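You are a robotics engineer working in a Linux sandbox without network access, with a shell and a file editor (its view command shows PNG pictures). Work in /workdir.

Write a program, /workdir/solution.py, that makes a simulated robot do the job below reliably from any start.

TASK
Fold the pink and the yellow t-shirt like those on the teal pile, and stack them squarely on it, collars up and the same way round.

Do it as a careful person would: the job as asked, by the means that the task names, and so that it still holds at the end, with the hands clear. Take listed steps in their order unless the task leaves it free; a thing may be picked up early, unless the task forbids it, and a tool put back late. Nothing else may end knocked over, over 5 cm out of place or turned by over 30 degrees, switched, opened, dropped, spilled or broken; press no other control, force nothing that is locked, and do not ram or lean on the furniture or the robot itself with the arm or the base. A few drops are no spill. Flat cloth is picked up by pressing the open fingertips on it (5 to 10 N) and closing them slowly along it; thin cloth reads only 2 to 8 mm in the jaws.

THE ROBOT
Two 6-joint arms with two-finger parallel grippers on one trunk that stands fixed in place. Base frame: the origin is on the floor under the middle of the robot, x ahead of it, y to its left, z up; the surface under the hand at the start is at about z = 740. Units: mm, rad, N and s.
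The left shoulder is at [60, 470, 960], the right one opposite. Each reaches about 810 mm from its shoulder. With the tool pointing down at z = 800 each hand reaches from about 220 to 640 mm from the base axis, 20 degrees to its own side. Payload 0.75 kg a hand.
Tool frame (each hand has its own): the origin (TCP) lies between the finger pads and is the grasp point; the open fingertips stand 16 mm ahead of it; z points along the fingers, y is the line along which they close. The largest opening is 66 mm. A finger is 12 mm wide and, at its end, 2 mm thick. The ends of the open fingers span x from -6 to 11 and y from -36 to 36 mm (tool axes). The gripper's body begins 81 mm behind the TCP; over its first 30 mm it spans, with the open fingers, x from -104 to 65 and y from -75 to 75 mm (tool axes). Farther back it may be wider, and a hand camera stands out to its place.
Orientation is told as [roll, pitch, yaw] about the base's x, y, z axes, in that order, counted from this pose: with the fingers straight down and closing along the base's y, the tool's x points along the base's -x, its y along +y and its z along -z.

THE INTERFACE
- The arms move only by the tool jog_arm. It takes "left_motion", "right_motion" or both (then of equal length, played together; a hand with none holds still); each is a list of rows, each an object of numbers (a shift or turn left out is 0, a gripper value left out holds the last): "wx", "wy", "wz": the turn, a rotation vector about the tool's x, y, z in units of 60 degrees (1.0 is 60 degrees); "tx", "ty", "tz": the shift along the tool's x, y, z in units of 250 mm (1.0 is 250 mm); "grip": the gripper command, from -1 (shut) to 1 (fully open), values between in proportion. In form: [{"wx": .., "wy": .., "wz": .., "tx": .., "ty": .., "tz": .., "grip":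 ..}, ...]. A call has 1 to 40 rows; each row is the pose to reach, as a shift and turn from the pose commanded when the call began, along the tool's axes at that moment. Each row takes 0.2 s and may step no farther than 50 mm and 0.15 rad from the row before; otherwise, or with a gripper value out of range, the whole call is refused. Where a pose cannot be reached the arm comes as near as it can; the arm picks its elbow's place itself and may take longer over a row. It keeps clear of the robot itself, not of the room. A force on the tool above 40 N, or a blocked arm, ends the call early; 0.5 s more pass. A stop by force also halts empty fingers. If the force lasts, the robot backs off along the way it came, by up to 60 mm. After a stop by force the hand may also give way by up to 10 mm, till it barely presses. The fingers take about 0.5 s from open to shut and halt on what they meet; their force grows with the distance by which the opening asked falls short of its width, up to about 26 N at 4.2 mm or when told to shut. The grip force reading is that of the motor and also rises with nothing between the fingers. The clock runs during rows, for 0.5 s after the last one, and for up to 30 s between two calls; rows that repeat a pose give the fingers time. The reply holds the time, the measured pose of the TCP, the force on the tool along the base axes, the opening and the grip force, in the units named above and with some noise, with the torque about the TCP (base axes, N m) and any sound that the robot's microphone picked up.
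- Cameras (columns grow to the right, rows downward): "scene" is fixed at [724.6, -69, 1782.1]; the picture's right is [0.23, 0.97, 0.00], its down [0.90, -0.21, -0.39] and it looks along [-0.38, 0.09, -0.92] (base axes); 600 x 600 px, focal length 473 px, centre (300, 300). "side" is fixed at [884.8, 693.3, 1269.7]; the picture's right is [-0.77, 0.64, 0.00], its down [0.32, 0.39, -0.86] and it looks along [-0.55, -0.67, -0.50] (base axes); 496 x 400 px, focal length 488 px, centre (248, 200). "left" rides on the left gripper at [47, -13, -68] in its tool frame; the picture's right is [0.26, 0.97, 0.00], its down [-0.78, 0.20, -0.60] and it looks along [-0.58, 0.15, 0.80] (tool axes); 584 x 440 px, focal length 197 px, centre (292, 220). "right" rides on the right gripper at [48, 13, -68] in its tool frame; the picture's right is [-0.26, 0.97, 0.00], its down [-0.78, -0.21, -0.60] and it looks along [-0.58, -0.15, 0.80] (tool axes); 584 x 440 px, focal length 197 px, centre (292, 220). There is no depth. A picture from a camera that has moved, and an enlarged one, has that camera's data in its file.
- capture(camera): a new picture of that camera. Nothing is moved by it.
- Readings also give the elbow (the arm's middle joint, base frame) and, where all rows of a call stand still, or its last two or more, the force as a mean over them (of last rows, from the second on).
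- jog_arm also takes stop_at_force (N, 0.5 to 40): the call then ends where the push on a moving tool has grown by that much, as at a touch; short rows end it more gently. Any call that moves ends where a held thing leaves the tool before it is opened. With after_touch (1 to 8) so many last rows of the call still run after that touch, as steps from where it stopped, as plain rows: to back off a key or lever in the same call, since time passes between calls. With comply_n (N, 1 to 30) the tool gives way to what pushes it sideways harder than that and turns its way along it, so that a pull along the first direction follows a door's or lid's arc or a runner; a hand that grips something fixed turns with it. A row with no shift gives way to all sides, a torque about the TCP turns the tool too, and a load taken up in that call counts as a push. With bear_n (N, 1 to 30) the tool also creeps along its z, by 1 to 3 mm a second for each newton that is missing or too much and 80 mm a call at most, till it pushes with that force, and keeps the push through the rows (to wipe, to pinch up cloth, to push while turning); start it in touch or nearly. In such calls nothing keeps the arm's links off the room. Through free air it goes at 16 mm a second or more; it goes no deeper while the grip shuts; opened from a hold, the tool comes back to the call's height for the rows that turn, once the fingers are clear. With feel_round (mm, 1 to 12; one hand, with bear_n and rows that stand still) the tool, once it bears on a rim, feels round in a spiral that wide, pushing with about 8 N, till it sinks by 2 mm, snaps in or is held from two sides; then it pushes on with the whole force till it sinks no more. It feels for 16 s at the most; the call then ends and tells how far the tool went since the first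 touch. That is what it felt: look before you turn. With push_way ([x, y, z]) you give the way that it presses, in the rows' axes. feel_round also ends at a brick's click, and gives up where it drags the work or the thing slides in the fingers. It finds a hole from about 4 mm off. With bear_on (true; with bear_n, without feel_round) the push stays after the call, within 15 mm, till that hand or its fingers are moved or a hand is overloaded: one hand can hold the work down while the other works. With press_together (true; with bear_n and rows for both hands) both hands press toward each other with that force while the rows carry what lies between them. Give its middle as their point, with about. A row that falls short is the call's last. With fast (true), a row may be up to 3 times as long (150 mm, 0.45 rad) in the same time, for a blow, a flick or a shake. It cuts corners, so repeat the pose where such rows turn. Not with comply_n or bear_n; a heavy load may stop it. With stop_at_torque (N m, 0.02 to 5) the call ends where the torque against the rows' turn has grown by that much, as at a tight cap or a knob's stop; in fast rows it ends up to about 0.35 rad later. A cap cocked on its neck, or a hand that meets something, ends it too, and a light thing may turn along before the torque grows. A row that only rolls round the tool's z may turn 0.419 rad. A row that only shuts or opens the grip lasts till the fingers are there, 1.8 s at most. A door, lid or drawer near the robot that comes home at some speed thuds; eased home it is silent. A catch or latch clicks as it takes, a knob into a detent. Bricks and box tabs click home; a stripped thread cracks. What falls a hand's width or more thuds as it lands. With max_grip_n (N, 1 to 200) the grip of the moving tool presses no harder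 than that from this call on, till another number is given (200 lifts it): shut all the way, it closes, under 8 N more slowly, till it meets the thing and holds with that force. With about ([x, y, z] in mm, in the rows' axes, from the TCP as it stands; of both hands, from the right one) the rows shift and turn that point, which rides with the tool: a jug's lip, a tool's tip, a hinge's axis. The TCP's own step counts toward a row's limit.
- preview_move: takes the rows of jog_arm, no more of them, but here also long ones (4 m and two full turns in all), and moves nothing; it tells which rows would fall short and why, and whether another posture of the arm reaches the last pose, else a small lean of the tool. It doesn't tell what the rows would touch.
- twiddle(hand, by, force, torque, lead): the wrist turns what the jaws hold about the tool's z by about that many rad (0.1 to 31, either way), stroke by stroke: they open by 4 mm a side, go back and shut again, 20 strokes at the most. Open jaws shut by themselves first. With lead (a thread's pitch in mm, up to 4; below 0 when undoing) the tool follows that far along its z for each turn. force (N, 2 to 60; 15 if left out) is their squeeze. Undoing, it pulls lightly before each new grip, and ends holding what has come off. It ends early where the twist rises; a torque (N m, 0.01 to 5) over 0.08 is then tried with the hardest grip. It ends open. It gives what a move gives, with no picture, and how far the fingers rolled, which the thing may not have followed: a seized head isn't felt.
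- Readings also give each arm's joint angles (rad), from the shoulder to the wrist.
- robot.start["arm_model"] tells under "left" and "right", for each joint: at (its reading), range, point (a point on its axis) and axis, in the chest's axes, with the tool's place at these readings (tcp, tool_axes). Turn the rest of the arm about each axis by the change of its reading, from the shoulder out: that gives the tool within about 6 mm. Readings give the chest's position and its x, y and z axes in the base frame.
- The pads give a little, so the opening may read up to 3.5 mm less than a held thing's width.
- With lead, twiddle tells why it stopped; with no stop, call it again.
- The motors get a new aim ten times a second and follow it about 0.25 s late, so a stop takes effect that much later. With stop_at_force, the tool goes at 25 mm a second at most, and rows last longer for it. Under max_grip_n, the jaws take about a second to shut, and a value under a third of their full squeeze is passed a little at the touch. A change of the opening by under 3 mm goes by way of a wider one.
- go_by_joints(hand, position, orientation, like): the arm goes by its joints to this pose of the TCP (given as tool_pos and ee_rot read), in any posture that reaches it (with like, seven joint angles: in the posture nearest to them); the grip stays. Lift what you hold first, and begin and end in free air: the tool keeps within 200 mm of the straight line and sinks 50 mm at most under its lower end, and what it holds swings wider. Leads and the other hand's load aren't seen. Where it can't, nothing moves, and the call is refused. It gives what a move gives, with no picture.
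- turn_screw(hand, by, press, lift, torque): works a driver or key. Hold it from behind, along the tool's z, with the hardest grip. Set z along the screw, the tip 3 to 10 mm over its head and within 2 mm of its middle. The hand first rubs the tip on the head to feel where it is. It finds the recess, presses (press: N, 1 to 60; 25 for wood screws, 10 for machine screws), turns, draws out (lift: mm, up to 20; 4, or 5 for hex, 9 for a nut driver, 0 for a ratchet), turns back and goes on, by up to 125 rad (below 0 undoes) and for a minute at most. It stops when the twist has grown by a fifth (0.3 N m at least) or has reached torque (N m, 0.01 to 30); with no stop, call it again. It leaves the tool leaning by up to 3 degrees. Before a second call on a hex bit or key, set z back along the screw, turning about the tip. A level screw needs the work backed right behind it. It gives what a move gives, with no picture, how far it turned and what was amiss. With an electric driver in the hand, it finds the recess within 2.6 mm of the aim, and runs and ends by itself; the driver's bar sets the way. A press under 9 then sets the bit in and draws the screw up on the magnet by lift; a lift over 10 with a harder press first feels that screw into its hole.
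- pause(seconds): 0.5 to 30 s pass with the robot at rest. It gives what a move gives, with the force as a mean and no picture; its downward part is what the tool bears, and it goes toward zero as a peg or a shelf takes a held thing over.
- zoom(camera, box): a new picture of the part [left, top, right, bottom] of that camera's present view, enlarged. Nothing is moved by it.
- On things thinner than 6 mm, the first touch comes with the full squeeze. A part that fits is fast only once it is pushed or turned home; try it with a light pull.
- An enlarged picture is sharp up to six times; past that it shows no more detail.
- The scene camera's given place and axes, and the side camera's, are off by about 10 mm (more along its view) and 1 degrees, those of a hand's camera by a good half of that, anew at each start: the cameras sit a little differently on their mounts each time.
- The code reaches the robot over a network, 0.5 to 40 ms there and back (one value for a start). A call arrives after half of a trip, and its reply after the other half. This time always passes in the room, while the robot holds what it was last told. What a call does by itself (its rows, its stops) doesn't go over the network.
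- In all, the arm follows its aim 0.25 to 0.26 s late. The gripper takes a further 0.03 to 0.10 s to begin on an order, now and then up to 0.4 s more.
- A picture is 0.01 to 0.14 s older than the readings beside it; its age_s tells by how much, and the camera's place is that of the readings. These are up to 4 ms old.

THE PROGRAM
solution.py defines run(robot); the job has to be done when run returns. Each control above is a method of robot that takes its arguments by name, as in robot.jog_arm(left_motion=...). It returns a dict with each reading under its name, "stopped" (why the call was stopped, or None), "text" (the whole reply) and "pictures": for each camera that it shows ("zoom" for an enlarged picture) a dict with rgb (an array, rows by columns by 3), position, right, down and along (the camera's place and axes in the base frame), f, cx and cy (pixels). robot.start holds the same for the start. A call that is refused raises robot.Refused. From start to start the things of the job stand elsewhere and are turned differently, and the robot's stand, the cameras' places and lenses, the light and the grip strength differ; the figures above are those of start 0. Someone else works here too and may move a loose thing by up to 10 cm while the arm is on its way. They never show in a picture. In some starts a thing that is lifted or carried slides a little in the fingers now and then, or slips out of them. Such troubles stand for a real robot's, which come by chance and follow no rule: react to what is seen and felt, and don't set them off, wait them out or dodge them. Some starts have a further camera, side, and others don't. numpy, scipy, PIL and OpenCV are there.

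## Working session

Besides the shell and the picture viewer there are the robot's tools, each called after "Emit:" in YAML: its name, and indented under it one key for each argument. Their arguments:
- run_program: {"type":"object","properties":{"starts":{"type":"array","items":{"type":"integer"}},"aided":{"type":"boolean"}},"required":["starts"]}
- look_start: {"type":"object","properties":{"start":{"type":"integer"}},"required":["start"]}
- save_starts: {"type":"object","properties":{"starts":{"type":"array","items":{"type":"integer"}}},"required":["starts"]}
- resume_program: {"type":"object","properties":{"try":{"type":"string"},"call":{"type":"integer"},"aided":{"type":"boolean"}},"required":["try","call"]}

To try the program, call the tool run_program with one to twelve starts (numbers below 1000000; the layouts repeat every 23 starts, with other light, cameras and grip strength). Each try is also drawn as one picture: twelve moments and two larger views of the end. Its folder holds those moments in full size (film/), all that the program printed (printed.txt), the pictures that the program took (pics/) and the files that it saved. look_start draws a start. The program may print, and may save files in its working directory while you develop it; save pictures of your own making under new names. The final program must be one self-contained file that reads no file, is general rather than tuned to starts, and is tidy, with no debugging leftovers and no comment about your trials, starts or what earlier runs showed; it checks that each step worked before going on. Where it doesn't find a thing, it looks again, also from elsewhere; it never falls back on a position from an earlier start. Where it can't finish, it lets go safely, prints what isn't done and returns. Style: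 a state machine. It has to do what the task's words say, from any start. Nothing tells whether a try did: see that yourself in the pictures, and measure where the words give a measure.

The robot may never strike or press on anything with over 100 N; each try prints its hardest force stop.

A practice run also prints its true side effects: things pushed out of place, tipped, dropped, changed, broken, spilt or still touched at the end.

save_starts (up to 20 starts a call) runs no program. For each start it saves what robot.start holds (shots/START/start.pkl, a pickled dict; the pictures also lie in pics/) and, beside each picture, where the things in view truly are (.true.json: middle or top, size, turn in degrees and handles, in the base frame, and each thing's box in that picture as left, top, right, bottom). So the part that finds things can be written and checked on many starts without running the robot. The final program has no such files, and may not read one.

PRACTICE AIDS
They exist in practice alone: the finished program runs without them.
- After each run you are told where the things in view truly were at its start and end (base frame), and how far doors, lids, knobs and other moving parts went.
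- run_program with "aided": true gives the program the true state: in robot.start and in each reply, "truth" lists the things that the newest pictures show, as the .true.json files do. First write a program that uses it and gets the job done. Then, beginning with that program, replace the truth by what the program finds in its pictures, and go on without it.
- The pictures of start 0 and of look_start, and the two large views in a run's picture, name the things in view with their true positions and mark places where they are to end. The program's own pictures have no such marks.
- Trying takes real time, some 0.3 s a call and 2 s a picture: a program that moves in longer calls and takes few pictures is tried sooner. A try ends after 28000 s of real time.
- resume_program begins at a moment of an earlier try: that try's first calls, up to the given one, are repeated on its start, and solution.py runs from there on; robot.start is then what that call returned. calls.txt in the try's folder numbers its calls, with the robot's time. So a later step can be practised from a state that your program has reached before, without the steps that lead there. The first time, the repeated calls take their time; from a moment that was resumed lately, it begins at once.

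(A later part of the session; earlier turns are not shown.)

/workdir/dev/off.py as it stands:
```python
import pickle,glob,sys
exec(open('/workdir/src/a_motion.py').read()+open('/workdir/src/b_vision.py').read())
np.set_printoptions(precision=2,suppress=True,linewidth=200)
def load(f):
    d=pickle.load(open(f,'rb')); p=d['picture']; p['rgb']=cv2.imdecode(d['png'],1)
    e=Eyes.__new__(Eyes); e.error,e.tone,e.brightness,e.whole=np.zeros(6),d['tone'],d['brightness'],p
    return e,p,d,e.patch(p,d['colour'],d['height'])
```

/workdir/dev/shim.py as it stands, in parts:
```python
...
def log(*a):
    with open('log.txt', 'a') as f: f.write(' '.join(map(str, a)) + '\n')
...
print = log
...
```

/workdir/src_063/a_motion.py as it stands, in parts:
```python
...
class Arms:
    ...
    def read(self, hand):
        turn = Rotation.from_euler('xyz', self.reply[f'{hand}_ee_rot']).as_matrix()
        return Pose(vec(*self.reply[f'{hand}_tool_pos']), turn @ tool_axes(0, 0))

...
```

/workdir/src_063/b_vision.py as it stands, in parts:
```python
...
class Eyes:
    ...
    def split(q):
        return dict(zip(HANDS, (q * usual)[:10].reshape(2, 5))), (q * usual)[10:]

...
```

```bash
cd /workdir && cat dev/shim.py dev/h2.py dev/b.sh dev/smoke.sh dev/ed.py dev/s.py dev/g.py
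```

```text
# ===== dev shim
import pickle, glob, time, traceback, functools
np.set_printoptions(precision=0, suppress=True, linewidth=200)
def log(*a):
    with open('log.txt', 'a') as f: f.write(' '.join(map(str, a)) + '\n')
class Proxy:
    def __init__(s, r): s.r, s.n, s.start, s.Refused, s.t, s.truth = r, 0, r.start, r.Refused, 0, None
    def __getattr__(s, k):
        def f(**kw):
            o = getattr(s.r, k)(**kw); s.n += 1; s.t = o.get('t', s.t); s.truth = o.get('truth') or s.truth; return o
        return f
G = {'state': '', 'hist': [], 'k': 0}
def _wrap(cls, name, after):
    f = getattr(cls, name)
    @functools.wraps(f)
    def g(s, *a, **k):
        o = f(s, *a, **k); after(s, o, *a, **k); return o
    setattr(cls, name, g)
_move = Arms.move
def move(s, *legs):
    try: _move(s, *legs)
    finally:
        L = s.reply; ex = [l for l in L['text'].split('\n') if not l.startswith(('t:', 'left_', 'right_', 'chest')) and l and 'joints allow' not in l and 'stops so far' not in l]
        log(f"  mv#{s.robot.n} t{L['t']}", *[f"{h[0]}:{s.measured(h).tip-vec(0,0,740)} e{s.measured(h).tcp-s.aim[h].tcp} Fz{L[h+'_contact_force'][2]:.0f} w{L[h+'_gripper_width']}" for h in HANDS], L['stopped'] or '', (ex, [L[h+'_joint angles'] for h in HANDS]) if ex else '')
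Arms.move = move
def _save(s, o, picture, colour, height):
    G['view'] = (picture, height, 0, o)
_wrap(Eyes, 'patch', _save)
def _look(s, o, colour, height=4.):
    if o is None: return
    G['k'] += 1; G['name'] = f"v{G['k']:02d}_{s.robot.n}_{G['state']}"; p, h, off, _ = G['view']
    G['im'] = from_above(p, h)[..., ::-1].copy(); G['mid'] = (o.outline.min(0) + o.outline.max(0)) / 2; _flush()
    pickle.dump(dict(picture={k: v for k, v in p.items() if k != 'rgb'}, png=cv2.imencode('.png', p['rgb'])[1], height=h, offset=off, tone=s.tone, brightness=s.brightness, colour=colour), open(G['name'] + '.pkl', 'wb'))
def _flush():
    r, c = cells(G['mid']); im = np.pad(G['im'], ((170, 170), (170, 170), (0, 0)))
    cv2.imwrite(G['name'] + '.jpg', im[r:r + 340, c:c + 340].transpose(1, 0, 2)[::-1, ::-1])
def _px(p): return tuple(int(v) for v in cells(p)[::-1])
def _poly(P): cv2.polylines(G['im'], [np.array([_px(p) for p in P])], True, (255, 0, 0), 1); _flush()
_wrap(Eyes, 'look', _look)
def _fs(s, o):
    log('  fit', o[0].point(213, 0), f'{o[0].angle:.0f}', '/'.join('%.0f' % (100 * v) for v in o[1]), f'A{s.area/1000:.0f} p{s.print_share(o[0], (75, 215), (-25, 60)):.2f}', *[round(s.extent(o[0], 1, d)[0]) for d in (70, 220, 380)])
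    if min(o[1][:2]) > .4:
        for l in SIDE_LINES: cv2.polylines(G['im'], [np.array([_px(p) for p in o[0].point(*l.T)])], False, (255, 0, 0), 1)
    _flush()
_wrap(Patch, 'far_side', _fs)
def _bx(s, o, a):
    log('  box', o.frame.origin, f'{o.frame.angle:.0f} {o.length:.0f}x{o.width:.0f} ext', np.ptp(o.frame.local(s.outline), axis=0)); _poly([o.frame.point(i * o.length / 2, j * o.width / 2) for i, j in ((1, 1), (1, -1), (-1, -1), (-1, 1))])
_wrap(Patch, 'box', _bx)
_wrap(Patch, 'top_of_pile', lambda s, o, *a: o and (log('  pile', o.origin, round(o.angle, 1)), _poly([o.point(i * 106, j * 90) for i, j in ((1, 1), (1, -1), (-1, -1), (-1, 1))])))
_pinch = Job.pinch
def pinch(s, patch, wishes, *a, **k):
    for w in wishes.values(): cv2.circle(G['im'], _px(w[0]), 4, (255, 0, 0), -1)
    _flush(); log('  pinch', {h: w[0] for h, w in wishes.items()}); return _pinch(s, patch, wishes, *a, **k)
Job.pinch = pinch
def _state(name):
    f = getattr(Job, name)
    @functools.wraps(f)
    def g(s):
        r = s.arms.robot; G['state'] = name; log(f'STATE {name} call {r.n} t {r.t}' + (f' span {s.shirt.span:.0f}' if name in ('walk','spread') else f' edge {s.edge:.0f}' if name=='make_room' else ''))
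        d = {k: v for k, v in vars(s).items() if k not in ('arms', 'eyes')}
        G['hist'].append(dict(n=r.n, t=s.arms.reply['t'], k=G['k'], state=name, job=enc(d), aim=enc(s.arms.aim), sent=enc(s.arms.sent), offsets=s.arms.offsets, eyes={k: v for k, v in vars(s.eyes).items() if k not in ('robot', 'whole')}, pos=[s.arms.reply[h + '_tool_pos'] for h in HANDS]))
        pickle.dump(G['hist'], open('state.pkl', 'wb'))
        if STOP(s, name): return None
        return f(s)
    setattr(Job, name, g)
def enc(o):
    if isinstance(o, Shirt): return ('@Shirt', enc(vars(o)))
    if isinstance(o, (Pose, Frame, Box, Layer)): return ('@' + type(o).__name__, [enc(v) for v in o])
    if type(o) is dict: return {k: enc(v) for k, v in o.items()}
    return [enc(v) for v in o] if type(o) is list else o
def dec(o):
    if type(o) is tuple and isinstance(o[0], str) and o[0][0] == '@':
        if o[0] != '@Shirt': return globals()[o[0][1:]](*dec(o[1]))
        s = Shirt(''); vars(s).update(dec(o[1])); return s
    if type(o) is dict: return {k: dec(v) for k, v in o.items()}
    return [dec(v) for v in o] if type(o) is list else o
STOP = lambda job, name: False
SETUP = lambda job: None
def run(robot):
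    try:
        for n, f in list(vars(Job).items()):
            if callable(f) and not hasattr(f, '__wrapped__') and f.__code__.co_argcount == 1 and n not in ('put_down', 'withdraw', 'see_pile') and not n.startswith('_'): _state(n)
        r = Proxy(robot); resumed = 'left_tool_pos' not in r.start or r.start['t'] > 1
        if resumed: r.start = {**robot.pause(seconds=.5), 'pictures': robot.capture(camera='scene')['pictures']}
        job = Job(r); state = 'survey'
        if resumed:
            H = [h for f in sorted(glob.glob('/workdir/runs/*/state.pkl')) for h in pickle.load(open(f, 'rb'))]
            h = min(H, key=lambda h: round(abs(h['t'] + .6 - r.start['t']) + norm(np.array(h['pos']) - [r.start[k + '_tool_pos'] for k in HANDS]).sum(), 1))
            vars(job).update(dec(h['job'])); job.arms.aim = dec(h['aim']); job.arms.sent = dec(h['sent']); job.arms.offsets = h['offsets']; vars(job.eyes).update(h['eyes']); state = h['state']; r.n = h['n'] + 2; G['k'] = h['k']
        job.run(getattr(job, SETUP(job) or state)); log('END', r.t)
    except Exception as e:
        log(traceback.format_exc())
print = log
_fe = fit_errors
def fit_errors(S, T):
    pickle.dump(([(h, tuple(q), {k: v for k, v in p.items() if k != 'rgb'}, u) for h, q, p, u in S], [(h, tuple(q)) for h, q in T]), open('cal.pkl', 'wb'))
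    o, e = _fe(S, T); f = lambda a: ','.join('%.1f' % v for v in a); g = lambda a: ','.join('%.0f' % v for v in a)
    log('  cal', f(o[LEFT]), f(o[RIGHT]), f(e))
    log('  res', g(norm(pixel(remounted(p, e), with_joints_turned(h, q, o[h]).tip) - u) * 900 / p['f'] for h, q, p, u in S), g(with_joints_turned(h, q, o[h]).lowest - 740 for h, q in T))
    return o, e

def side(job, P, size=420):
    r = job.arms.robot
    if 'side' not in G:
        try: G['side'] = r.capture(camera='side')['pictures']['side']
        except Exception: G['side'] = None
    p = G['side']
    if p is None: return
    u, v = pixel(p, vec(*P)); H, W = p['rgb'].shape[:2]; k = min(size / 2 * p['f'] / norm(vec(*P) - p['position']), H / 2); u = np.clip(u, k, W - k); v = np.clip(v, k, H - k)
    im = r.zoom(camera='side', box=[int(u - k), int(v - k), int(u + k), int(v + k)])['pictures']['zoom']['rgb']; G['k'] += 1
    cv2.imwrite(f"v{G['k']:02d}_{r.n}_side{G['state']}.jpg", cv2.resize(im[..., ::-1], (340, 340), interpolation=cv2.INTER_AREA))
def truth(job, tag):
    T = job.arms.robot.truth or []
    T = T.get('things', T) if isinstance(T, dict) else T
    log('  true', tag, *[t['name'].replace('folded ', '')[0] + str(vec(*t['centre']) - [0, 0, 740]) + (f"top{t['top_z']-740:.0f}" if 'neck' in t else '') for t in T if 'shirt' in t['name'] and ('teal' in t['name'] or t['centre'][2] > 775)])
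def final_view(job):
    r = job.arms.robot; xy = job.home - 230 * toward(radial(RIGHT, job.home))
    job.arms.move(Leg({RIGHT: at(RIGHT, xy, 300)}, OPEN, step=120), rest(2))
    p = r.capture(camera='right')['pictures']['right']; truth(job, 'end'); P = vec(*job.home, 800)
    u, v = pixel(p, P); H, W = p['rgb'].shape[:2]; k = 190 * p['f'] / norm(P - p['position']); u = np.clip(u, k, W - k); v = np.clip(v, k, H - k)
    im = r.zoom(camera='right', box=[int(u - k), int(v - k), int(u + k), int(v + k)])['pictures']['zoom']['rgb']; G['k'] += 1
    cv2.imwrite(f"v{G['k']:02d}_{r.n}_final.jpg", cv2.resize(im[..., ::-1], (340, 340), interpolation=cv2.INTER_AREA))
_wrap(Patch, 'print_share', lambda s, o, f, a, b: a[0] < 0 and log(f'  print {o:.2f}'))
def STOP(job,name):
    if name=='flip': side(job,(*job.ready_place,780))
    if name=='inspect': side(job,(*job.pile.origin,790),330); truth(job,'')
    if name=='report' and job.home is not None: final_view(job)
    return job.arms.robot.t>(380 if name=='pick' else 430 if name in('trail','stretch') else 560)
#!/bin/bash
# build dev solution: src + shim + stdin
cd /workdir; cat src/a_motion.py src/b_vision.py src/c_job.py dev/shim.py - > solution.py; python3 -m py_compile solution.py
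#!/bin/bash
cd /workdir
for t in "fold 1" "smoke 1" "end 3" "end 1"; do set -- $t; dev/b.sh < dev/h_$1.py && python3 dev/fake.py $2; grep -A14 Traceback /tmp/fake/log.txt; echo "$t: $(grep -E '^STATE' /tmp/fake/log.txt | cut -d' ' -f2 | awk '!s[$0]++' | tr '\n' ' ')"; grep -E '^[a-z_]+: ' /tmp/fake/log.txt | cut -c1-90 | sort -u; done
import re
def sub(f,a,b):
    p='/workdir/src/'+{'a':'a_motion','b':'b_vision','c':'c_job'}[f]+'.py'; s=open(p).read(); assert s.count(a)==1,(s.count(a),a); open(p,'w').write(s.replace(a,b))
def fn(f,name,new):
    """replace a whole def (method or function)"""
    p='/workdir/src/'+{'a':'a_motion','b':'b_vision','c':'c_job'}[f]+'.py'; s=open(p).read()
    m=re.search(r'^( *)def '+name+r'\(.*\n(?:(?:\1 +.*)?\n)*',s,re.M); old=m[0].rstrip('\n')
    open(p,'w').write(s.replace(old,new.strip('\n'),1) if new else s.replace(old+'\n\n','',1))
"""very compact state trace of runs; env M=1 shows mishaps in full"""
import sys,re,os
AB=dict(pick='P',trail='t',spread='s',turn_over='T',first_side='1',second_side='2',halve='H',square_up='q',smooth='m',swing='w',set_aside='ASIDE ',fetch_pile='F',bring='',scoop='c',flip='f',inspect='I',unstack='U',return_pile='R',report='END')
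for d in sys.argv[1:]:
    o=''
    for b in open(d+'/log.txt').read().split('STATE ')[1:]:
        n=b.split()[0]; o+=AB.get(n,'' if n in('survey','calibrate','make_room','plan','stretch') else '<'+n+'>'); g=lambda r:(re.findall(r,b) or [''])[0]
        if n=='second_side': o+='('+' '.join(g(r'fit .*?\] +(\S+) (\S+) A\S+ p\S+ (.*)')).replace(' -',' ')+')'
        if n in('halve','inspect') : o+='('+g(r'(\d+x\d+)')+')'
        if n in('set_aside','report'): o+=g(r' t (\d+)')+'s '
        for m in re.findall(r'^[a-z_]+: (.*)',b,re.M): o+='!'+(m if 'M' in os.environ else 'force' if 'force' in m else ''.join(w[:4] for w in m.split()[-3:]))+' '
        if 'Traceback' in b: o+='CRASH '+b.split('\n')[-3]
    print(d.split('start')[-1],re.sub(r'(\S+ )\1+',r'\1* ',o)[:420])
"""g.py W COLS dirs... : tiles v*.jpg (env F regex filter, N max per dir, C crop px, ROW=1 one row per dir)"""
import sys,glob,os,re,cv2,numpy as np
w,cols=int(sys.argv[1]),int(sys.argv[2]); ims=[]; E=os.environ; c=int(E.get('C',0))
for d in sys.argv[3:]:
    fs=[f for f in sorted(glob.glob(d+'/v*.jpg')) if re.search(E.get('F','.'),os.path.basename(f))]
    n=int(E.get('N',99)); fs=fs[int(E.get('K',0)):]; fs=fs[:n] if n>0 else fs[n:]
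    for f in fs:
        im=cv2.imread(f); im=cv2.resize(im[c:340-c,c:340-c],(w,w),interpolation=cv2.INTER_AREA if w<340-2*c else cv2.INTER_CUBIC)
        cv2.putText(im,d.split('start')[-1]+' '+os.path.basename(f)[4:-4],(2,12),0,.42,(0,0,200),1); ims.append(im)
    if 'N' in E: ims+=[np.zeros((w,w,3),np.uint8)]*(abs(n)-len(fs))
ims+=[np.zeros((w,w,3),np.uint8)]*(-len(ims)%cols)
cv2.imwrite('/workdir/view/t.png',np.vstack([np.hstack(ims[i:i+cols]) for i in range(0,len(ims),cols)]))
```

```bash
cd /workdir && grep -h -o "[^']*out of reach, approached[^']*" runs/06[1-3]*/log.txt | cut -c1-330 | sort | uniq | head -30; echo; grep -h -o "w[0-9.]* [a-z][^(]*row [0-9]*[^(]*" runs/063*/log.txt | grep -v " r:" | cut -c1-200 | head -12; grep -h "refused" runs/06*/log.txt | cut -c1-250 | sort | uniq -c | head
```

```text
left hand out of reach, approached as far as the arm can: row 2 (row 2: joint 2 at its end (1 is at the shoulder); short by 12.0 mm and 0.0 rad)
left hand out of reach, approached as far as the arm can: row 4 (row 4: joint 6 at its end (1 is at the shoulder); short by 10.0 mm and 0.227 rad)
left hand out of reach, approached as far as the arm can: row 4 (row 4: joint 6 at its end (1 is at the shoulder); short by 8.0 mm and 0.175 rad)
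left hand out of reach, approached as far as the arm can: row 4 (row 4: joint 6 at its end (1 is at the shoulder); short by 8.0 mm and 0.209 rad)
left hand out of reach, approached as far as the arm can: row 5 (row 5: joint 2 at its end (1 is at the shoulder); short by 2.0 mm and 0.052 rad)
left hand out of reach, approached as far as the arm can: row 9 (row 9: joint 6 at its end (1 is at the shoulder); short by 5.0 mm and 0.0 rad)
right hand out of reach, approached as far as the arm can: row 1 (row 1: joint 4, 5, 6 at its end (1 is at the shoulder); short by 107.0 mm and 0.105 rad)
right hand out of reach, approached as far as the arm can: row 1 (row 1: joint 4, 5, 6 at its end (1 is at the shoulder); short by 58.0 mm and 0.105 rad)
right hand out of reach, approached as far as the arm can: row 1 (row 1: joint 4, 5, 6 at its end (1 is at the shoulder); short by 68.0 mm and 0.087 rad)
right hand out of reach, approached as far as the arm can: row 1 (row 1: joint 4, 5, 6 at its end (1 is at the shoulder); short by 74.0 mm and 0.244 rad)
right hand out of reach, approached as far as the arm can: row 1 (row 1: joint 4, 5, 6 at its end (1 is at the shoulder); short by 77.0 mm and 0.244 rad)
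right hand out of reach, approached as far as the arm can: row 1 (row 1: joint 4, 5, 6 at its end (1 is at the shoulder); short by 78.0 mm and 0.262 rad)
right hand out of reach, approached as far as the arm can: row 1 (row 1: joint 4, 5, 6 at its end (1 is at the shoulder); short by 81.0 mm and 0.262 rad)
right hand out of reach, approached as far as the arm can: row 1 (row 1: joint 4, 5, 6 at its end (1 is at the shoulder); short by 83.0 mm and 0.087 rad)
right hand out of reach, approached as far as the arm can: row 1 (row 1: joint 4, 5, 6 at its end (1 is at the shoulder); short by 92.0 mm and 0.087 rad)
right hand out of reach, approached as far as the arm can: row 1 (row 1: joint 4, 5, 6 at its end (1 is at the shoulder); short by 93.0 mm and 0.279 rad)
right hand out of reach, approached as far as the arm can: row 1 (row 1: joint 4, 5, 6 at its end (1 is at the shoulder); short by 96.0 mm and 0.105 rad)
right hand out of reach, approached as far as the arm can: row 1 (row 1: joint 4, 5, 6 at its end (1 is at the shoulder); short by 98.0 mm and 0.314 rad)
right hand out of reach, approached as far as the arm can: row 1 (row 1: joint 4, 6 at its end (1 is at the shoulder); short by 100.0 mm and 0.332 rad)
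right hand out of reach, approached as far as the arm can: row 1 (row 1: joint 4, 6 at its end (1 is at the shoulder); short by 12.0 mm and 0.07 rad)
right hand out of reach, approached as far as the arm can: row 1 (row 1: joint 4, 6 at its end (1 is at the shoulder); short by 45.0 mm and 0.175 rad)
right hand out of reach, approached as far as the arm can: row 1 (row 1: joint 4, 6 at its end (1 is at the shoulder); short by 48.0 mm and 0.157 rad)
right hand out of reach, approached as far as the arm can: row 1 (row 1: joint 4, 6 at its end (1 is at the shoulder); short by 50.0 mm and 0.14 rad)
right hand out of reach, approached as far as the arm can: row 1 (row 1: joint 4, 6 at its end (1 is at the shoulder); short by 55.0 mm and 0.227 rad)
right hand out of reach, approached as far as the arm can: row 1 (row 1: joint 4, 6 at its end (1 is at the shoulder); short by 56.0 mm and 0.192 rad)
right hand out of reach, approached as far as the arm can: row 1 (row 1: joint 4, 6 at its end (1 is at the shoulder); short by 80.0 mm and 0.279 rad)
right hand out of reach, approached as far as the arm can: row 1 (row 1: joint 4, 6 at its end (1 is at the shoulder); short by 80.0 mm and 0.297 rad)
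right hand out of reach, approached as far as the arm can: row 1 (row 1: joint 4, 6 at its end (1 is at the shoulder); short by 85.0 mm and 0.279 rad)
right hand out of reach, approached as far as the arm can: row 1 (row 1: joint 4, 6 at its end (1 is at the shoulder); short by 89.0 mm and 0.297 rad)
right hand out of reach, approached as far as the arm can: row 1 (row 1: joint 4, 6 at its end (1 is at the shoulder); short by 92.0 mm and 0.314 rad)
```

```bash
cd /workdir && python3 dev/s.py runs/063*; grep -h "ended early" runs/063*/log.txt | cut -c1-220 | sed 's/[0-9.]\+/N/g' | sort | uniq -c
```

```text
128 PtssTsT12(-93 100/98 85 93 91)qH(402x178)mwwASIDE 187s PtssssT12(-93 100/85 88 90 84)qH(407x175)mwwFwcfI(184x182)wcfI(200x198)REND438s 
129 PtssTsT12(-89 100/100 61 84 91)qH(398x171)mwwASIDE 183s P!catctheclot PtsssT12(91 100/100 84 92 86)qH(398x185)mwwFwc!undetheshir * cfI(197x213)wc!undetheshir * cfI(198x191)REND538s 
130 PtssTsT12(-93 100/99 86 98 98)qH(401x207)PtssTsTsT12(-88 99/97 87 93 88)qH(387x187)mwwASIDE 298s PtstssT12(87 99/100 82 97 85)qH(395x181)mwwFwc!undetheshir * cfI(224x221)wc!undetheshir c
131 PtsssTsT12(-92 100/99 90 98 92)qH(401x186)mwwASIDE 204s PtssssTsT12(-91 100/98 88 96 88)qH(408x183)mwwFwc!undetheshir cfI(200x207)wc!undetheshir cfI(202x204)REND510s 
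133 PtsssTPtssssTsTsT!thelefthand * PtssTsTsT12(-89 100/99 80 89 102)qH(404x191)mwwASIDE 381s P
134 PtsTsTsT12(-93 100/100 83 93 86)qH(418x170)mwwASIDE 178s PtsssT12(92 100/98 77 94 88)qH(395x176)mwwFwcf!outofreac * I(192x177)!isinview !outofreac * !isinview !outofreac * !isinview !outofreac * R!outofreac * R!outofreac * R!outofreac * END407s !outofreac * END411s !outofreac * END414s !outofreac * R!outofreac * END422s !outofreac * R!outofreac * END429s !outofreac * R!outofreac * END440s !outofreac * R!outofreac * E
135 PtsssTsT12(-88 100/100 80 100 109)qH(403x199)mwwASIDE 185s Ptss!catctheclot tsssT!therighhand TsT!therighhand * Ptsssstss!catctheclot t
136 PtssTsT12(-97 100/97 99 103 92)qH(407x193)mwwASIDE 174s PtsssT12(91 100/100 77 100 94)qH(419x172)mwwFwcfI(194x187)wc!undetheshir * cfI(227x197)REND468s 
137 PtssTsT12(-90 100/99 84 91 90)!catctheclot 2(-90 97/93 85 95 91)qH(393x173)mwwASIDE 194s Pt!themeasone t!catctheclot * Ptss!themeasone ts!themeasone tssTsT
141 Pt!therighhand tss!outofreac PtssTsT12(91 100/69 80 85 86)qH(406x170)mwwASIDE 241s Ptss!catctheclot tsssT12(90 100/100 73 90 87)qH(399x178)mwwP
142 Pt!catctheclot * tss!catctheclot PtssssT!thelefthand * Ptssss!outofreac * P!catctheclot ts!catctheclot * P
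144 PtssTsT12(-92 100/88 98 96 96)qH(402x191)mwwASIDE 179s PtsssT12(89 100/97 89 105 98)qH(396x184)mwwFwc!force cfI(191x196)wc!undetheshir cfI(202x223)U!themeasone URP
      1 flip: a move ended early: out of reach
    123 put_down: a move ended early: out of reach
     18 report: a move ended early: out of reach
     18 return_pile: a move ended early: out of reach
      1 scoop: a move ended early: stopped in row N (left hand): the force on the tool passed its limit at N N (the readings are from after the stop); the commanded pose is now the measured one
      2 spread: a move ended early: out of reach
      1 spread: a move ended early: stopped in row N (left hand): the held thing left the tool; the commanded pose is now the measured one
      2 stretch: a move ended early: stopped in row N (left hand): the held thing left the tool; the commanded pose is now the measured one
      1 unstack: a move ended early: stopped in row N (right hand): the held thing left the tool; the commanded pose is now the measured one
```

```bash
cd /workdir && grep -h -m2 "out of reach, app" runs/063_start141/log.txt runs/063_start142/log.txt runs/063_start134/log.txt | cut -c1-700; grep -B12 -m1 "out of reach, app" runs/063_start134/log.txt | cut -c1-200; cat dev/fake.py; cat dev/h_end.py dev/h_fold.py dev/h_smoke.py
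```

```text
  mv#87 t99.7 l:[407.  84. 456.] e[0. 0. 0.] Fz-10 w2.3 r:[ 402. -305.  447.] e[0. 0. 0.] Fz-12 w3.0  (['right hand out of reach, approached as far as the arm can: row 6 (row 6: joint 5 at its end (1 is at the shoulder); short by 5.0 mm and 0.0 rad)'], [[0.841, 0.417, 0.0, 0.527, 0.005, 1.724, 0.01], [0.454, 0.244, 0.0, 0.742, -0.028, 2.18, 0.002]])
  mv#72 t70.3 l:[573. 413.  43.] e[ 3. -1.  5.] Fz2 w3.0 r:[558.  71.   6.] e[0. 0. 0.] Fz12 w37.8  (['right hand out of reach, approached as far as the arm can: row 2 (row 2: joint 2 at its end (1 is at the shoulder); short by 12.0 mm and 0.0 rad)'], [[0.014, 0.614, 0.0, 1.625, 0.408, 0.635, -1.065], [0.843, 1.216, 0.0, 0.745, -0.084, 0.354, 0.014]])
  mv#73 t71.9 l:[573. 413.  43.] e[ 3. -1.  5.] Fz3 w3.0 r:[558.  75.   6.] e[0. 0. 0.] Fz8 w43.2  (['right hand out of reach, approached as far as the arm can: row 4 (row 4: joint 2 at its end (1 is at the shoulder); short by 11.0 mm and 0.0 rad)'], [[0.014, 0.616, 0.0, 1.623, 0.408, 0.635, -1.065], [0.845, 1.225, 0.0, 0.731, -0.059, 0.346, -0.003]])
  mv#306 t373.6 l:[ 497. -131.  108.] e[0. 0. 0.] Fz5 w0.3 r:[ 486. -226.   59.] e[0. 0. 0.] Fz4 w8.6  (['left hand out of reach, approached as far as the arm can: row 9 (row 9: joint 6 at its end (1 is at the shoulder); short by 5.0 mm and 0.0 rad)'], [[0.791, 1.079, 0.0, 0.838, 1.257, 0.586, 3.061], [0.099, 0.768, 0.0, 1.885, 1.649, 1.19, 2.096]])
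  mv#307 t376.5 l:[ 498. -131.  109.] e[0. 0. 0.] Fz3 w33.0 r:[ 490. -228.   65.] e[0. 0. 0.] Fz-7 w8.6  (['left hand out of reach, approached as far as the arm can: row 4 (row 4: joint 6 at its end (1 is at the shoulder); short by 8.0 mm and 0.209 rad)'], [[0.791, 1.079, 0.0, 0.838, 1.267, 0.583, 3.051], [0.134, 0.677, 0.0, 1.99, 1.777, 1.051, 2.239]])
  mv#293 t350.0 l:[391. 252.  26.] e[-1. -5.  2.] Fz3 w60.5 r:[380.  88.  27.] e[ 1. -0.  7.] Fz9 w60.9  
  mv#294 t350.9 l:[392. 251.  27.] e[1. 4. 2.] Fz8 w60.4 r:[386.  95.  27.] e[ 6. -3.  7.] Fz14 w61.6  
  mv#295 t351.7 l:[393. 239.  27.] e[1. 2. 3.] Fz2 w61.8 r:[390. 103.  27.] e[ 9. -6.  7.] Fz12 w61.4  
  mv#296 t352.7 l:[390. 225.  28.] e[-1. -2.  3.] Fz5 w61.8 r:[394. 112.  27.] e[12. -6.  7.] Fz12 w61.2  
  mv#297 t353.6 l:[390. 216.  28.] e[ 1. -1.  4.] Fz5 w61.8 r:[396. 122.  27.] e[14. -7.  7.] Fz8 w61.5  
  mv#298 t354.6 l:[389. 206.  28.] e[ 0. -1.  4.] Fz3 w61.8 r:[399. 131.  27.] e[15. -7.  7.] Fz12 w61.5  
  mv#299 t355.3 l:[389. 203.  27.] e[ 1. -1.  3.] Fz4 w61.8 r:[399. 135.  27.] e[15. -7.  7.] Fz12 w61.4  
  mv#300 t356.6 l:[389. 203.  27.] e[ 0. -1.  3.] Fz3 w7.8 r:[385. 140.  20.] e[ 2. -0.  1.] Fz6 w8.8  
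STATE flip call 300 t 356.6
  mv#303 t357.8 l:[386. 219.  49.] e[-2. -9.  4.] Fz4 w7.8 r:[377. 123.  44.] e[-3.  5. -1.] Fz-4 w8.7  
  mv#304 t361.8 l:[ 315. -116.  249.] e[ 0.  2. -1.] Fz1 w7.7 r:[ 307. -212.  252.] e[-0.  5.  2.] Fz-5 w8.7  
  mv#305 t364.5 l:[ 498. -133.   61.] e[-4. -2. -0.] Fz6 w7.7 r:[ 486. -226.   60.] e[-3.  5.  2.] Fz4 w8.6  
  mv#306 t373.6 l:[ 497. -131.  108.] e[0. 0. 0.] Fz5 w0.3 r:[ 486. -226.   59.] e[0. 0. 0.] Fz4 w8.6  (['left hand out of reach, approached as far as the arm can: row 9 (row 9: joint 6 at its end (1 
"""smoke test: fake.py START [file]; perfect arms, static picture"""
import sys,os,pickle,numpy as np,cv2,runpy
from scipy.spatial.transform import Rotation as R
class Fake:
    class Refused(Exception): pass
    def __init__(s,n):
        s.start=pickle.load(open(f'/workdir/shots/{n}/start.pkl','rb')); s.r={k:v for k,v in s.start.items() if k!='pictures'}; s.r.update(stopped=None,text='')
        s.B=np.diag([-1.,1,-1]); s.p={h:np.array(s.r[h+'_tool_pos']) for h in('left','right')}; s.a={h:R.from_euler('xyz',s.r[h+'_ee_rot']).as_matrix()@s.B for h in s.p}
    def jog_arm(s,fast=False,**k):
        s.r=dict(s.r); n=0
        for h in s.p:
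            p0,a0=s.p[h],s.a[h]
            for row in k.get(h+'_motion',[]):
                p=p0+a0@[250*row.get(q,0) for q in('tx','ty','tz')]; a=a0@R.from_rotvec([np.pi/3*row.get(q,0) for q in('wx','wy','wz')]).as_matrix()
                if np.linalg.norm(p-s.p[h])>50*(1+2*fast) or R.from_matrix(a@s.a[h].T).magnitude()>.15*(1+2*fast): raise s.Refused('long row')
                s.p[h],s.a[h]=p,a; n=len(k[h+'_motion'])
                if 'grip' in row: s.r[h+'_gripper_width']=round(max(6*(p[2]<815),33*(row['grip']+1)),1)
            z=max(0,740-(s.p[h]+s.a[h]@[2.5,0,16])[2]+8.5*abs(s.a[h][2,0])); s.r[h+'_contact_force']=[0,0,1.5*z]
            s.r[h+'_tool_pos']=list(s.p[h]+[0,0,z]); s.r[h+'_ee_rot']=list(R.from_matrix(s.a[h]@s.B).as_euler('xyz'))
        s.r['t']+=.2*n+.5
        if s.r['t']>600: raise SystemExit('600 s')
        return s.r
    def pause(s,**k): return s.r
    def capture(s,camera): return {**s.r,'pictures':{camera:s.start['pictures'][camera]}}
    def zoom(s,camera,box):
        p=dict(s.start['pictures'][camera]); l,t,r,b=box; k=600/(r-l); p.update(rgb=cv2.resize(p['rgb'][t:b,l:r],(600,600)),f=p['f']*k,cx=(p['cx']-l)*k,cy=(p['cy']-t)*k)
        return {**s.r,'pictures':{'zoom':p}}
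os.makedirs('/tmp/fake',exist_ok=True); os.chdir('/tmp/fake'); os.system('rm -f /tmp/fake/*')
g={'__name__':'sol'}; exec(compile(open(sys.argv[2] if len(sys.argv)>2 else '/workdir/solution.py').read(),'/workdir/solution.py','exec'),g); g['run'](Fake(sys.argv[1]))
def STOP(job,name):
    return job.arms.robot.t>400
def SETUP(job):
    job.survey(); s=job.shirt
    Patch.box=lambda self,a: Box(Frame(job.ready_place+G.get('d',0),a),215,185)
    job.fetch_pile.__wrapped__ if 0 else None
    for f in (job.fetch_pile,job.set_aside):
        try: f()
        except Mishap as m: log(m)
    log(job.look_down(RIGHT,vec(700,-400),'teal',39)); job.shirt.collar=90; G['d']=vec(20,-150); job.swing(); G['d']=0
    for s in job.shirts: s.stage=FOLDED; s.collar=180
    job.pile=Frame(job.stacking_place,3)
    return 'plan'
def STOP(job,name):
    return job.arms.robot.t>500
def SETUP(job):
    job.survey(); fs=sorted(glob.glob('/workdir/runs/059_start124/v*.pkl')); g=lambda k:[f for f in fs if k in f]
    fs=g('turn_over')[-1:]+g('first_side')[-1:]+g('second_side')[-3:]+g('halve')[-2:-1]*3+g('halve')[-1:]+g('smooth')[-1:]+g('swing')[2:4]; look=Eyes.look
    def fake(s,colour,height=4.):
        if not fs: raise SystemExit
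        d=pickle.load(open(fs.pop(0),'rb')); p=d['picture']; p['rgb']=cv2.imdecode(d['png'],1); k=s.tone,s.brightness; s.tone,s.brightness=d['tone'],d['brightness']
        o=s.patch(p,d['colour'],d['height']); s.tone,s.brightness=k; return o
    Eyes.look=fake; Eyes.require_unmoved=lambda s,p:0
    return 'turn_over'
def STOP(job,name):
    return job.arms.robot.t>500
def SETUP(job):
    job.survey(); fs=sorted(glob.glob('/workdir/runs/056_start1/v*.pkl'))[4:]; fs=fs[:2]+['/workdir/runs/056_start16/'+f for f in sorted(__import__('os').listdir('/workdir/runs/056_start16')) if f.endswith('spread.pkl')][:3]+fs[2:]; look=Eyes.look
    def fake(s,colour,height=4.):
        if not fs: return look(s,colour,height)
        d=pickle.load(open(fs.pop(0),'rb')); p=d['picture']; p['rgb']=cv2.imdecode(d['png'],1); k=s.tone,s.brightness; s.tone,s.brightness=d['tone'],d['brightness']
        o=s.patch(p,d['colour'],d['height']); s.tone,s.brightness=k; return o
    Eyes.look=fake; Eyes.require_unmoved=lambda s,p:0
    return 'plan'
```

```bash
cd /workdir && python3 - <<'E'
import pickle
s=pickle.load(open('shots/1/start.pkl','rb'))
import numpy as np
np.set_printoptions(precision=2,suppress=True)
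m=s['arm_model']['left']
print(m if not isinstance(m,dict) else {k:v for k,v in m.items()})
print([k for k in s])
E
cat dev/drift.py | head -30; cat dev/dims.py dev/sc.py dev/ss.py dev/hv.py
```

```text
{'at': [0.30491, 0.09006, 0.0, 1.67674, -0.00017, 1.39714, 0.30247], 'range': [[-3.05433, 3.05433], [-1.81514, 1.22173], [0.0, 0.0], [0.03491, 3.10669], [-3.05433, 3.05433], [-1.8326, 2.19911], [-3.05433, 3.05433]], 'point': [[60.0, 470.0, -48.0], [60.0, 470.0, 0.0], [60.0, 470.0, 0.0], [142.3, 444.1, 293.4], [329.4, 385.2, 254.5], [423.0, 355.7, 235.0], [420.8, 356.5, 130.3]], 'axis': [[0.0, 0.0, -1.0], [0.3002, 0.9539, 0.0], [0.0, 0.0, 0.0], [0.3002, 0.9539, 0.0], [-0.9356, 0.2945, 0.1947], [0.3003, 0.9539, 0.0002], [0.0213, -0.0069, 0.9997]], 'slides': [False, False, False, False, False, False, False], 'tcp': [418.8, 357.1, 35.3], 'tool_axes': [[-0.9998, 0.0017, 0.0205], [0.0018, 1.0, 0.0069], [-0.0205, 0.0069, -0.9998]]}
['stopped', 'text', 't', 'left_tool_pos', 'left_ee_rot', 'left_contact_force', 'left_ft_torque', 'left_gripper_width', 'left_finger_force', 'left_joint angles', 'left_elbow', 'right_tool_pos', 'right_ee_rot', 'right_contact_force', 'right_ft_torque', 'right_gripper_width', 'right_finger_force', 'right_joint angles', 'right_elbow', 'chest position', 'chest axes', 'pictures', 'arm_model']
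import sys,re,numpy as np
for d in sys.argv[1:]:
  for h,s in ('l',1),('r',-1):
    o=[];cur=[]
    for l in open(d+'/log.txt'):
        m=re.search(h+r':\[(.*?)\] e\[(.*?)\]',l)
        if not m: continue
        p,e=(np.array(g.split(),float) for g in m.groups())
        if 'stopped in' in l or 'approached' in l: o+=([str(np.mean(cur,0).round().astype(int))] if cur else [])+['R' if 'approached' in l else 'F' if 'force' in l else 'L']; cur=[]
        elif np.abs(p-e-[330,480*s,245]).max()<12: cur.append(e)
    print(d[-3:],h,''.join(o),np.mean(cur,0).round() if cur else '')
import sys,re
for d in sys.argv[1:]:
    o=''
    for b in open(d+'/log.txt').read().split('STATE ')[1:]:
        n=b.split()[0]; m=re.findall(r'box \[ *(\S+)\. +(\S+)\.\] (\S+) (\d+x\d+)',b)
        if m: o+=('| ' if n=='halve' else '')+n[:2]+':'+m[0][3]+' '
    print(d.split('start')[-1],o)
import sys,re
for d in sys.argv[1:]:
    for b in open(d+'/log.txt').read().split('STATE ')[1:]:
        if b.startswith('scoop'):
            o=d.split('start')[-1]+' '+b.split()[2]
            for h in 'lr':
                R=re.findall(h+r':\[(.*?)\] e\[(.*?)\] Fz(\S+) w(\S+)',b); f=lambda s:[int(float(v)) for v in s.split()]
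                R=[r for r in R if f(r[0])[2]<60]; k=min(range(len(R)),key=lambda i:float(R[i][3])) if R else 0
                if k: o+=f' {h} w{R[k][3]} z{f(R[k][0])[2]} F{R[0][2]} in{f(R[0][0])[1]-f(R[k-1][0])[1]} z'+','.join(str(f(r[0])[2]) for r in R[0:k:2])
            print(o)
exec(open('/workdir/dev/off.py').read())
for d in sys.argv[1:]:
    fs=sorted(glob.glob(d+'/v*.pkl'),key=lambda f:int(re.search(r'/v(\d+)',f)[1]))
    for i,f in enumerate(fs):
        if 'second' in f and 'second' not in fs[i-1]:
            n=1
            while i+n<len(fs) and 'second' in fs[i+n]: n+=1
            if n==1: continue
            P=[load(g)[3] for g in fs[i:i+n+1]]; fr,_=P[0].far_side(); o=''
            for p in P:
                al,ac=fr.local(p.points).T; o+=' | %d %d/%d'%(p.extent(fr,1,250)[0],ac[al<210].max(),ac[al>290].max())
            print(d[-3:],o,'end',*['%d/%d'%P[-1].extent(fr,1,k) for k in (90,250,400)])
"""per fold: square_up, halve, smooth, swing pictures"""
import sys,glob,re,cv2,numpy as np
ims=[]
for d in sys.argv[1:]:
    fs=sorted(glob.glob(d+'/v*.jpg'),key=lambda f:int(re.search(r'/v(\d+)',f)[1])); L=open(d+'/log.txt').read()
    W=[re.findall(r' w(\S+) r:.* w(\S+)',b) for b in L.split('STATE ') if b.startswith('halve') and 'pinch' in b]
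    for n,i in enumerate(i for i,f in enumerate(fs) if 'smooth' in f and 'halve' in fs[i-1]):
        for j in (-3,-2,0,1):
            im=cv2.imread(fs[i+j]); im=im[100:240,50:290] if j<0 else im[100:240,100:240]
            if j==-3: cv2.putText(im,d.split('start')[-1]+' '+' '.join('/'.join(w) for w in W[n][1:3]),(2,12),0,.42,(0,0,200),1)
            ims.append(im)
rows=[np.hstack(ims[i:i+4]) for i in range(0,len(ims),4)]; rows+=[0*rows[0]]*(len(rows)%2)
cv2.imwrite('/workdir/view/t.png',np.vstack([np.hstack(rows[i:i+2]) for i in range(0,len(rows),2)]))
```

```bash
cd /workdir && python3 - <<'E'
import re,glob,numpy as np
for d in sorted(glob.glob('runs/063*')):
    B=open(d+'/log.txt').read().split('STATE ')[1:]; o=[]
    for i,b in enumerate(B):
        if b.startswith('turn_over') and B[i-1].startswith('spread'):
            m=re.search(r'l:\[ *(\S+)\. ',B[i-1]); p=re.findall(r"'(left|right)': array\(\[ *(\S+)\., +(\S+)\.\]",b)[:2]
            if m and p: o.append(f"{m[1]}:"+','.join(f"{int(x)-int(m[1])}@{int(y)*(1 if h=='left' else -1)}" for h,x,y in p))
    print(d[-3:],*o)
E
cat dev/off.py
```

```text
128 307:236@216,277@152 307:175@192,265@202 304:221@195,220@198
129 306:225@206,278@166 306:141@193,272@182 306:204@200,200@183
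130 322:242@160,190@204 321:189@174,259@220 322:173@203,274@160 321:225@153,227@220 322:154@204,290@164 322:248@154,195@226
131 309:230@184,221@188 309:200@176,247@228 303:94@237,227@114 301:174@194,255@196
133 402:235@187,228@120 401:232@119,239@186 400:336@76,131@228 402:260@164,180@200 402:252@148,256@230 398:199@184,258@210
134 381:179@234,147@138 381:267@108,149@244 381:168@168,225@218 383:195@210,201@179
135 444:240@194,260@180 440:186@185,282@206 443:92@167,347@118 446:177@210,342@122
136 373:243@178,207@128 374:199@150,242@246 373:199@204,205@175
137 302:255@150,140@202 307:173@191,269@192 303:93@182,347@100 304:242@104,234@162
141 443:213@198,245@174 442:286@194,192@195 444:254@172,184@216
142 424:286@56,189@321
144 305:253@208,289@160 303:206@186,277@214 304:240@182,183@206
import pickle,glob,sys
exec(open('/workdir/src/a_motion.py').read()+open('/workdir/src/b_vision.py').read())
np.set_printoptions(precision=2,suppress=True,linewidth=200)
def load(f):
    d=pickle.load(open(f,'rb')); p=d['picture']; p['rgb']=cv2.imdecode(d['png'],1)
    e=Eyes.__new__(Eyes); e.error,e.tone,e.brightness,e.whole=np.zeros(6),d['tone'],d['brightness'],p
    return e,p,d,e.patch(p,d['colour'],d['height'])
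```

```bash
cd /workdir && rm -f view/t.png; python3 dev/hv.py runs/063_start1{28,29,31,36,44}
```

```text
(no output)
```

View /workdir/view/t.png

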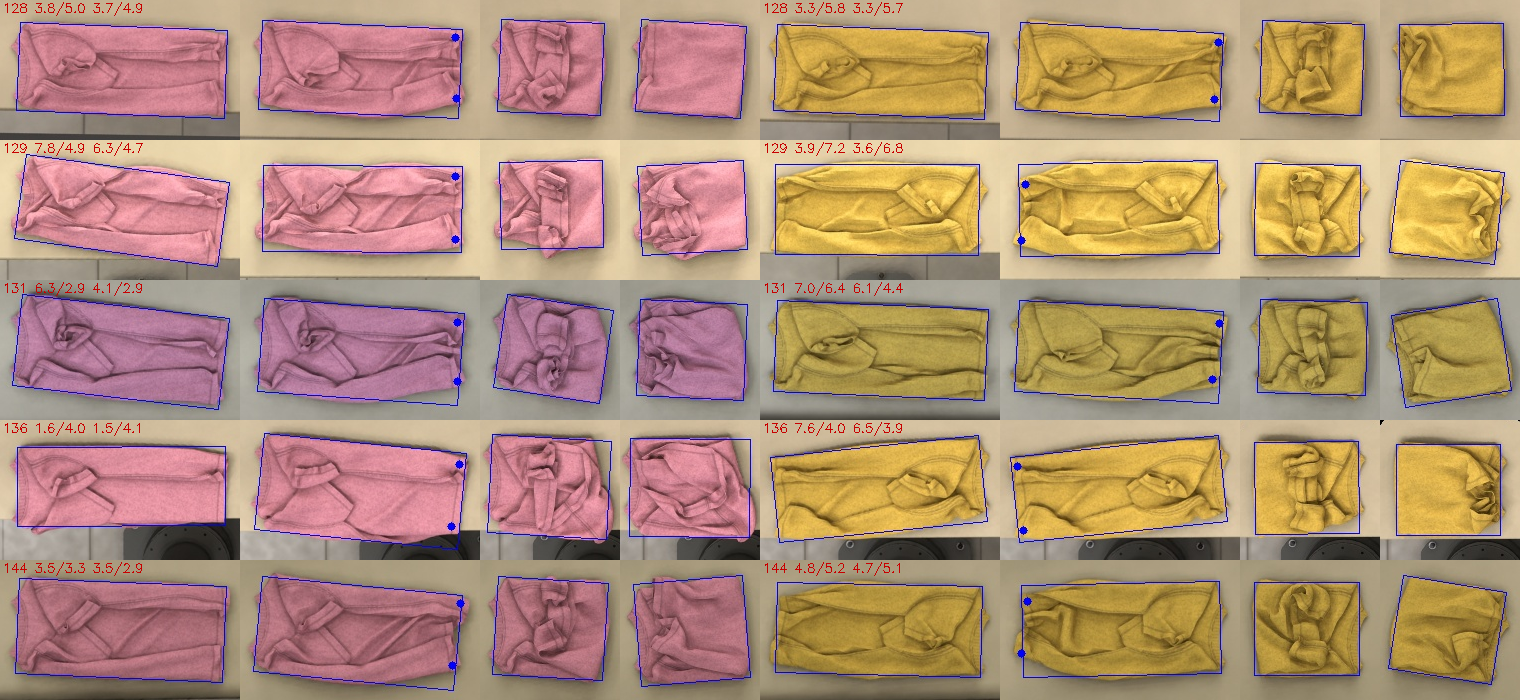

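```bash
cd /workdir && python3 dev/sc.py runs/063* ; awk '/^STATE scoop/{c++} c==1' runs/063_start129/log.txt | head -24 | cut -c1-130
```

```text
128 290 l w8.5 z27 F20 in51 z27,27,27,28 r w7.6 z27 F13 in-45 z28,28,28,28
128 326 l w7.2 z27 F23 in51 z27,27,29,28 r w7.2 z25 F15 in-46 z28,28,28,28
129 294 l w6.2 z27 F21 in26 z25,25,26,27,27,27,27,27,27 r w4.6 z34 F16 in-22 z26,26,26,27,26,26,26,27,26
129 318 l w7.7 z27 F23 in40 z25,26,27,27,27,27,27,27,28 r w4.6 z35 F20 in-35 z26,27,27,26,26,26,26,27,35
129 342 l w6.7 z27 F22 in50 z25,26,26,26,26,26,27 r w6.8 z25 F21 in-45 z26,27,26,27,26,26,27
129 386 l w6.5 z27 F23 in28 z25,25,26,28,28,28,27,27,27 r w2.3 z34 F19 in-26 z26,27,27,26,27,27,26,27,26
129 410 l w7.8 z28 F28 in48 z25,26,28,28,28,28,27,27,27 r w3.2 z35 F19 in-43 z26,27,27,27,27,27,27,27,35
129 434 l w8.8 z26 F27 in48 z25,27,28,27,27,27,27,27,28 r w3.4 z35 F20 in-42 z26,27,26,26,26,26,26,26,36
130 394 l w3.8 z27 F20 in49 z26,26,27,26,28 r w4.7 z26 F16 in-45 z26,26,26,26,26
130 411 l w5.6 z27 F22 in51 z26,26,28,27 r w4.6 z24 F16 in-45 z26,26,26,26
130 426 l w4.1 z26 F21 in49 z26,26,27,27 r w4.7 z23 F13 in-44 z26,26,27,26
130 464 l w6.7 z28 F24 in53 z26,27,28,28 r w4.2 z24 F15 in-48 z26,26,26,26
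130 479
131 316 l w7.1 z27 F29 in28 z26,27,27,27,28,28,28,28,28 r w1.9 z24 F23 in-17 z27,27,26,27,27,26,27,26,26
131 340 l w7.0 z26 F28 in48 z25,25,26,26,26 r w8.8 z24 F11 in-47 z27,27,27,27,27
131 380 l w5.0 z28 F30 in56 z26,27,27,29,28 r w7.7 z26 F13 in-50 z27,27,27,27,27
131 397 l w6.2 z26 F30 in51 z26,26,27,27 r w7.3 z25 F13 in-44 z27,27,27,27
134 287 l w7.8 z27 F20 in49 z26,27,28,28 r w8.8 z20 F8 in-47 z27,27,27,27
136 282 l w7.7 z27 F19 in53 z26,26,27,28 r w9.4 z24 F15 in-48 z27,27,27,27
136 318 l w7.4 z27 F21 in51 z26,27,28,28 r w4.0 z24 F14 in-47 z27,27,27,27
136 333 l w8.8 z29 F22 in53 z26,28,29,29 r w4.2 z24 F13 in-43 z27,27,27,27
136 348 l w8.2 z28 F22 in50 z26,28,28,28,29 r w4.2 z25 F12 in-45 z27,27,27,27,27
144 284
144 291 l w9.6 z28 F31 in49 z27,27,28,29,29 r w8.7 z27 F14 in-47 z26,26,26,26,26
144 328 l w8.6 z27 F21 in57 z27,27,27,28,28,28 r w5.2 z25 F9 in-51 z27,27,27,27,26,27
144 346 l w8.4 z26 F28 in50 z27,27,28,28,27 r w8.1 z27 F11 in-51 z27,27,27,27,27
STATE scoop call 294 t 347.2
  box [440. 164.] 2 211x183 ext [226. 198.]
  mv#297 t351.2 l:[382. 244.  96.] e[ 1. -4.  3.] Fz3 w60.7 r:[383.  75.  92.] e[-3. -1. -2.] Fz4 w60.7  
  mv#299 t352.8 l:[378. 247.  25.] e[-3. -1.  8.] Fz21 w58.4 r:[387.  76.  26.] e[ 0. -0. 10.] Fz16 w60.1  
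  mv#300 t353.5 l:[378. 246.  25.] e[-3. -2.  1.] Fz1 w59.3 r:[387.  76.  26.] e[ 0. -0.  4.] Fz9 w59.2  
  mv#301 t354.5 l:[379. 246.  25.] e[-3.  7.  1.] Fz8 w59.5 r:[391.  81.  26.] e[ 5. -6.  4.] Fz14 w60.2  
  mv#302 t355.4 l:[385. 241.  26.] e[ 2. 13.  1.] Fz4 w60.4 r:[396.  87.  26.] e[10. -9.  4.] Fz16 w60.5  
  mv#303 t356.1 l:[386. 237.  26.] e[ 3.  9. -1.] Fz6 w60.5 r:[396.  88.  26.] e[10. -9.  4.] Fz12 w60.5  
  mv#304 t357.1 l:[382. 221.  27.] e[-1.  3.  0.] Fz4 w60.7 r:[400.  95.  26.] e[ 14. -11.   4.] Fz15 w59.8  
  mv#305 t357.8 l:[382. 221.  27.] e[-1.  3.  0.] Fz4 w60.7 r:[400.  96.  27.] e[ 14. -11.   2.] Fz10 w59.8  
  mv#306 t358.6 l:[382. 221.  27.] e[-0.  3.  0.] Fz4 w60.7 r:[400.  96.  26.] e[ 14. -11.  -0.] Fz8 w59.8  
  mv#307 t359.3 l:[382. 221.  27.] e[-0.  3.  0.] Fz3 w60.7 r:[400.  96.  26.] e[ 14. -11.  -2.] Fz7 w59.7  
  mv#308 t360.1 l:[382. 221.  27.] e[-0.  3.  0.] Fz3 w60.7 r:[400.  96.  26.] e[ 14. -11.  -4.] Fz4 w60.2  
  mv#309 t360.8 l:[382. 221.  27.] e[-0.  3.  0.] Fz3 w60.7 r:[400.  96.  26.] e[ 14. -11.  -6.] Fz4 w60.2  
  mv#310 t361.5 l:[382. 221.  27.] e[-0.  3.  0.] Fz3 w60.7 r:[400.  96.  26.] e[ 14. -11.  -8.] Fz-0 w59.7  
  mv#311 t362.3 l:[383. 221.  27.] e[0. 3. 0.] Fz4 w60.7 r:[400.  96.  26.] e[ 14. -10. -10.] Fz-2 w60.0  
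  mv#312 t363.0 l:[383. 221.  27.] e[0. 3. 0.] Fz3 w60.7 r:[399.  96.  26.] e[ 13. -10. -12.] Fz-5 w60.1  
  mv#313 t363.7 l:[383. 221.  27.] e[0. 3. 0.] Fz4 w60.7 r:[398.  96.  27.] e[ 12. -10. -14.] Fz-6 w60.6  
  mv#314 t364.5 l:[383. 221.  27.] e[0. 3. 0.] Fz4 w60.7 r:[397.  96.  26.] e[ 11. -10. -16.] Fz-8 w60.6  
  mv#315 t365.2 l:[383. 221.  27.] e[0. 3. 0.] Fz2 w60.7 r:[393.  98.  26.] e[  7.  -9. -18.] Fz-9 w60.6  
  mv#316 t366.9 l:[383. 213.  27.] e[1. 4. 1.] Fz6 w6.2 r:[386. 108.  34.] e[  1.  -7. -11.] Fz4 w4.6  
  mv#317 t368.5 l:[380. 259.  30.] e[-1.  0. -5.] Fz-8 w61.3 r:[384.  62.  35.] e[ -3.  -4. -17.] Fz-7 w61.2  
scoop: the fingers did not get under the shirt
  mv#318 t372.0 l:[334. 480. 245.] e[ 5.  0. -0.] Fz2 w33.0 r:[ 328. -480.  241.] e[-2.  0. -4.] Fz3 w33.2  
```

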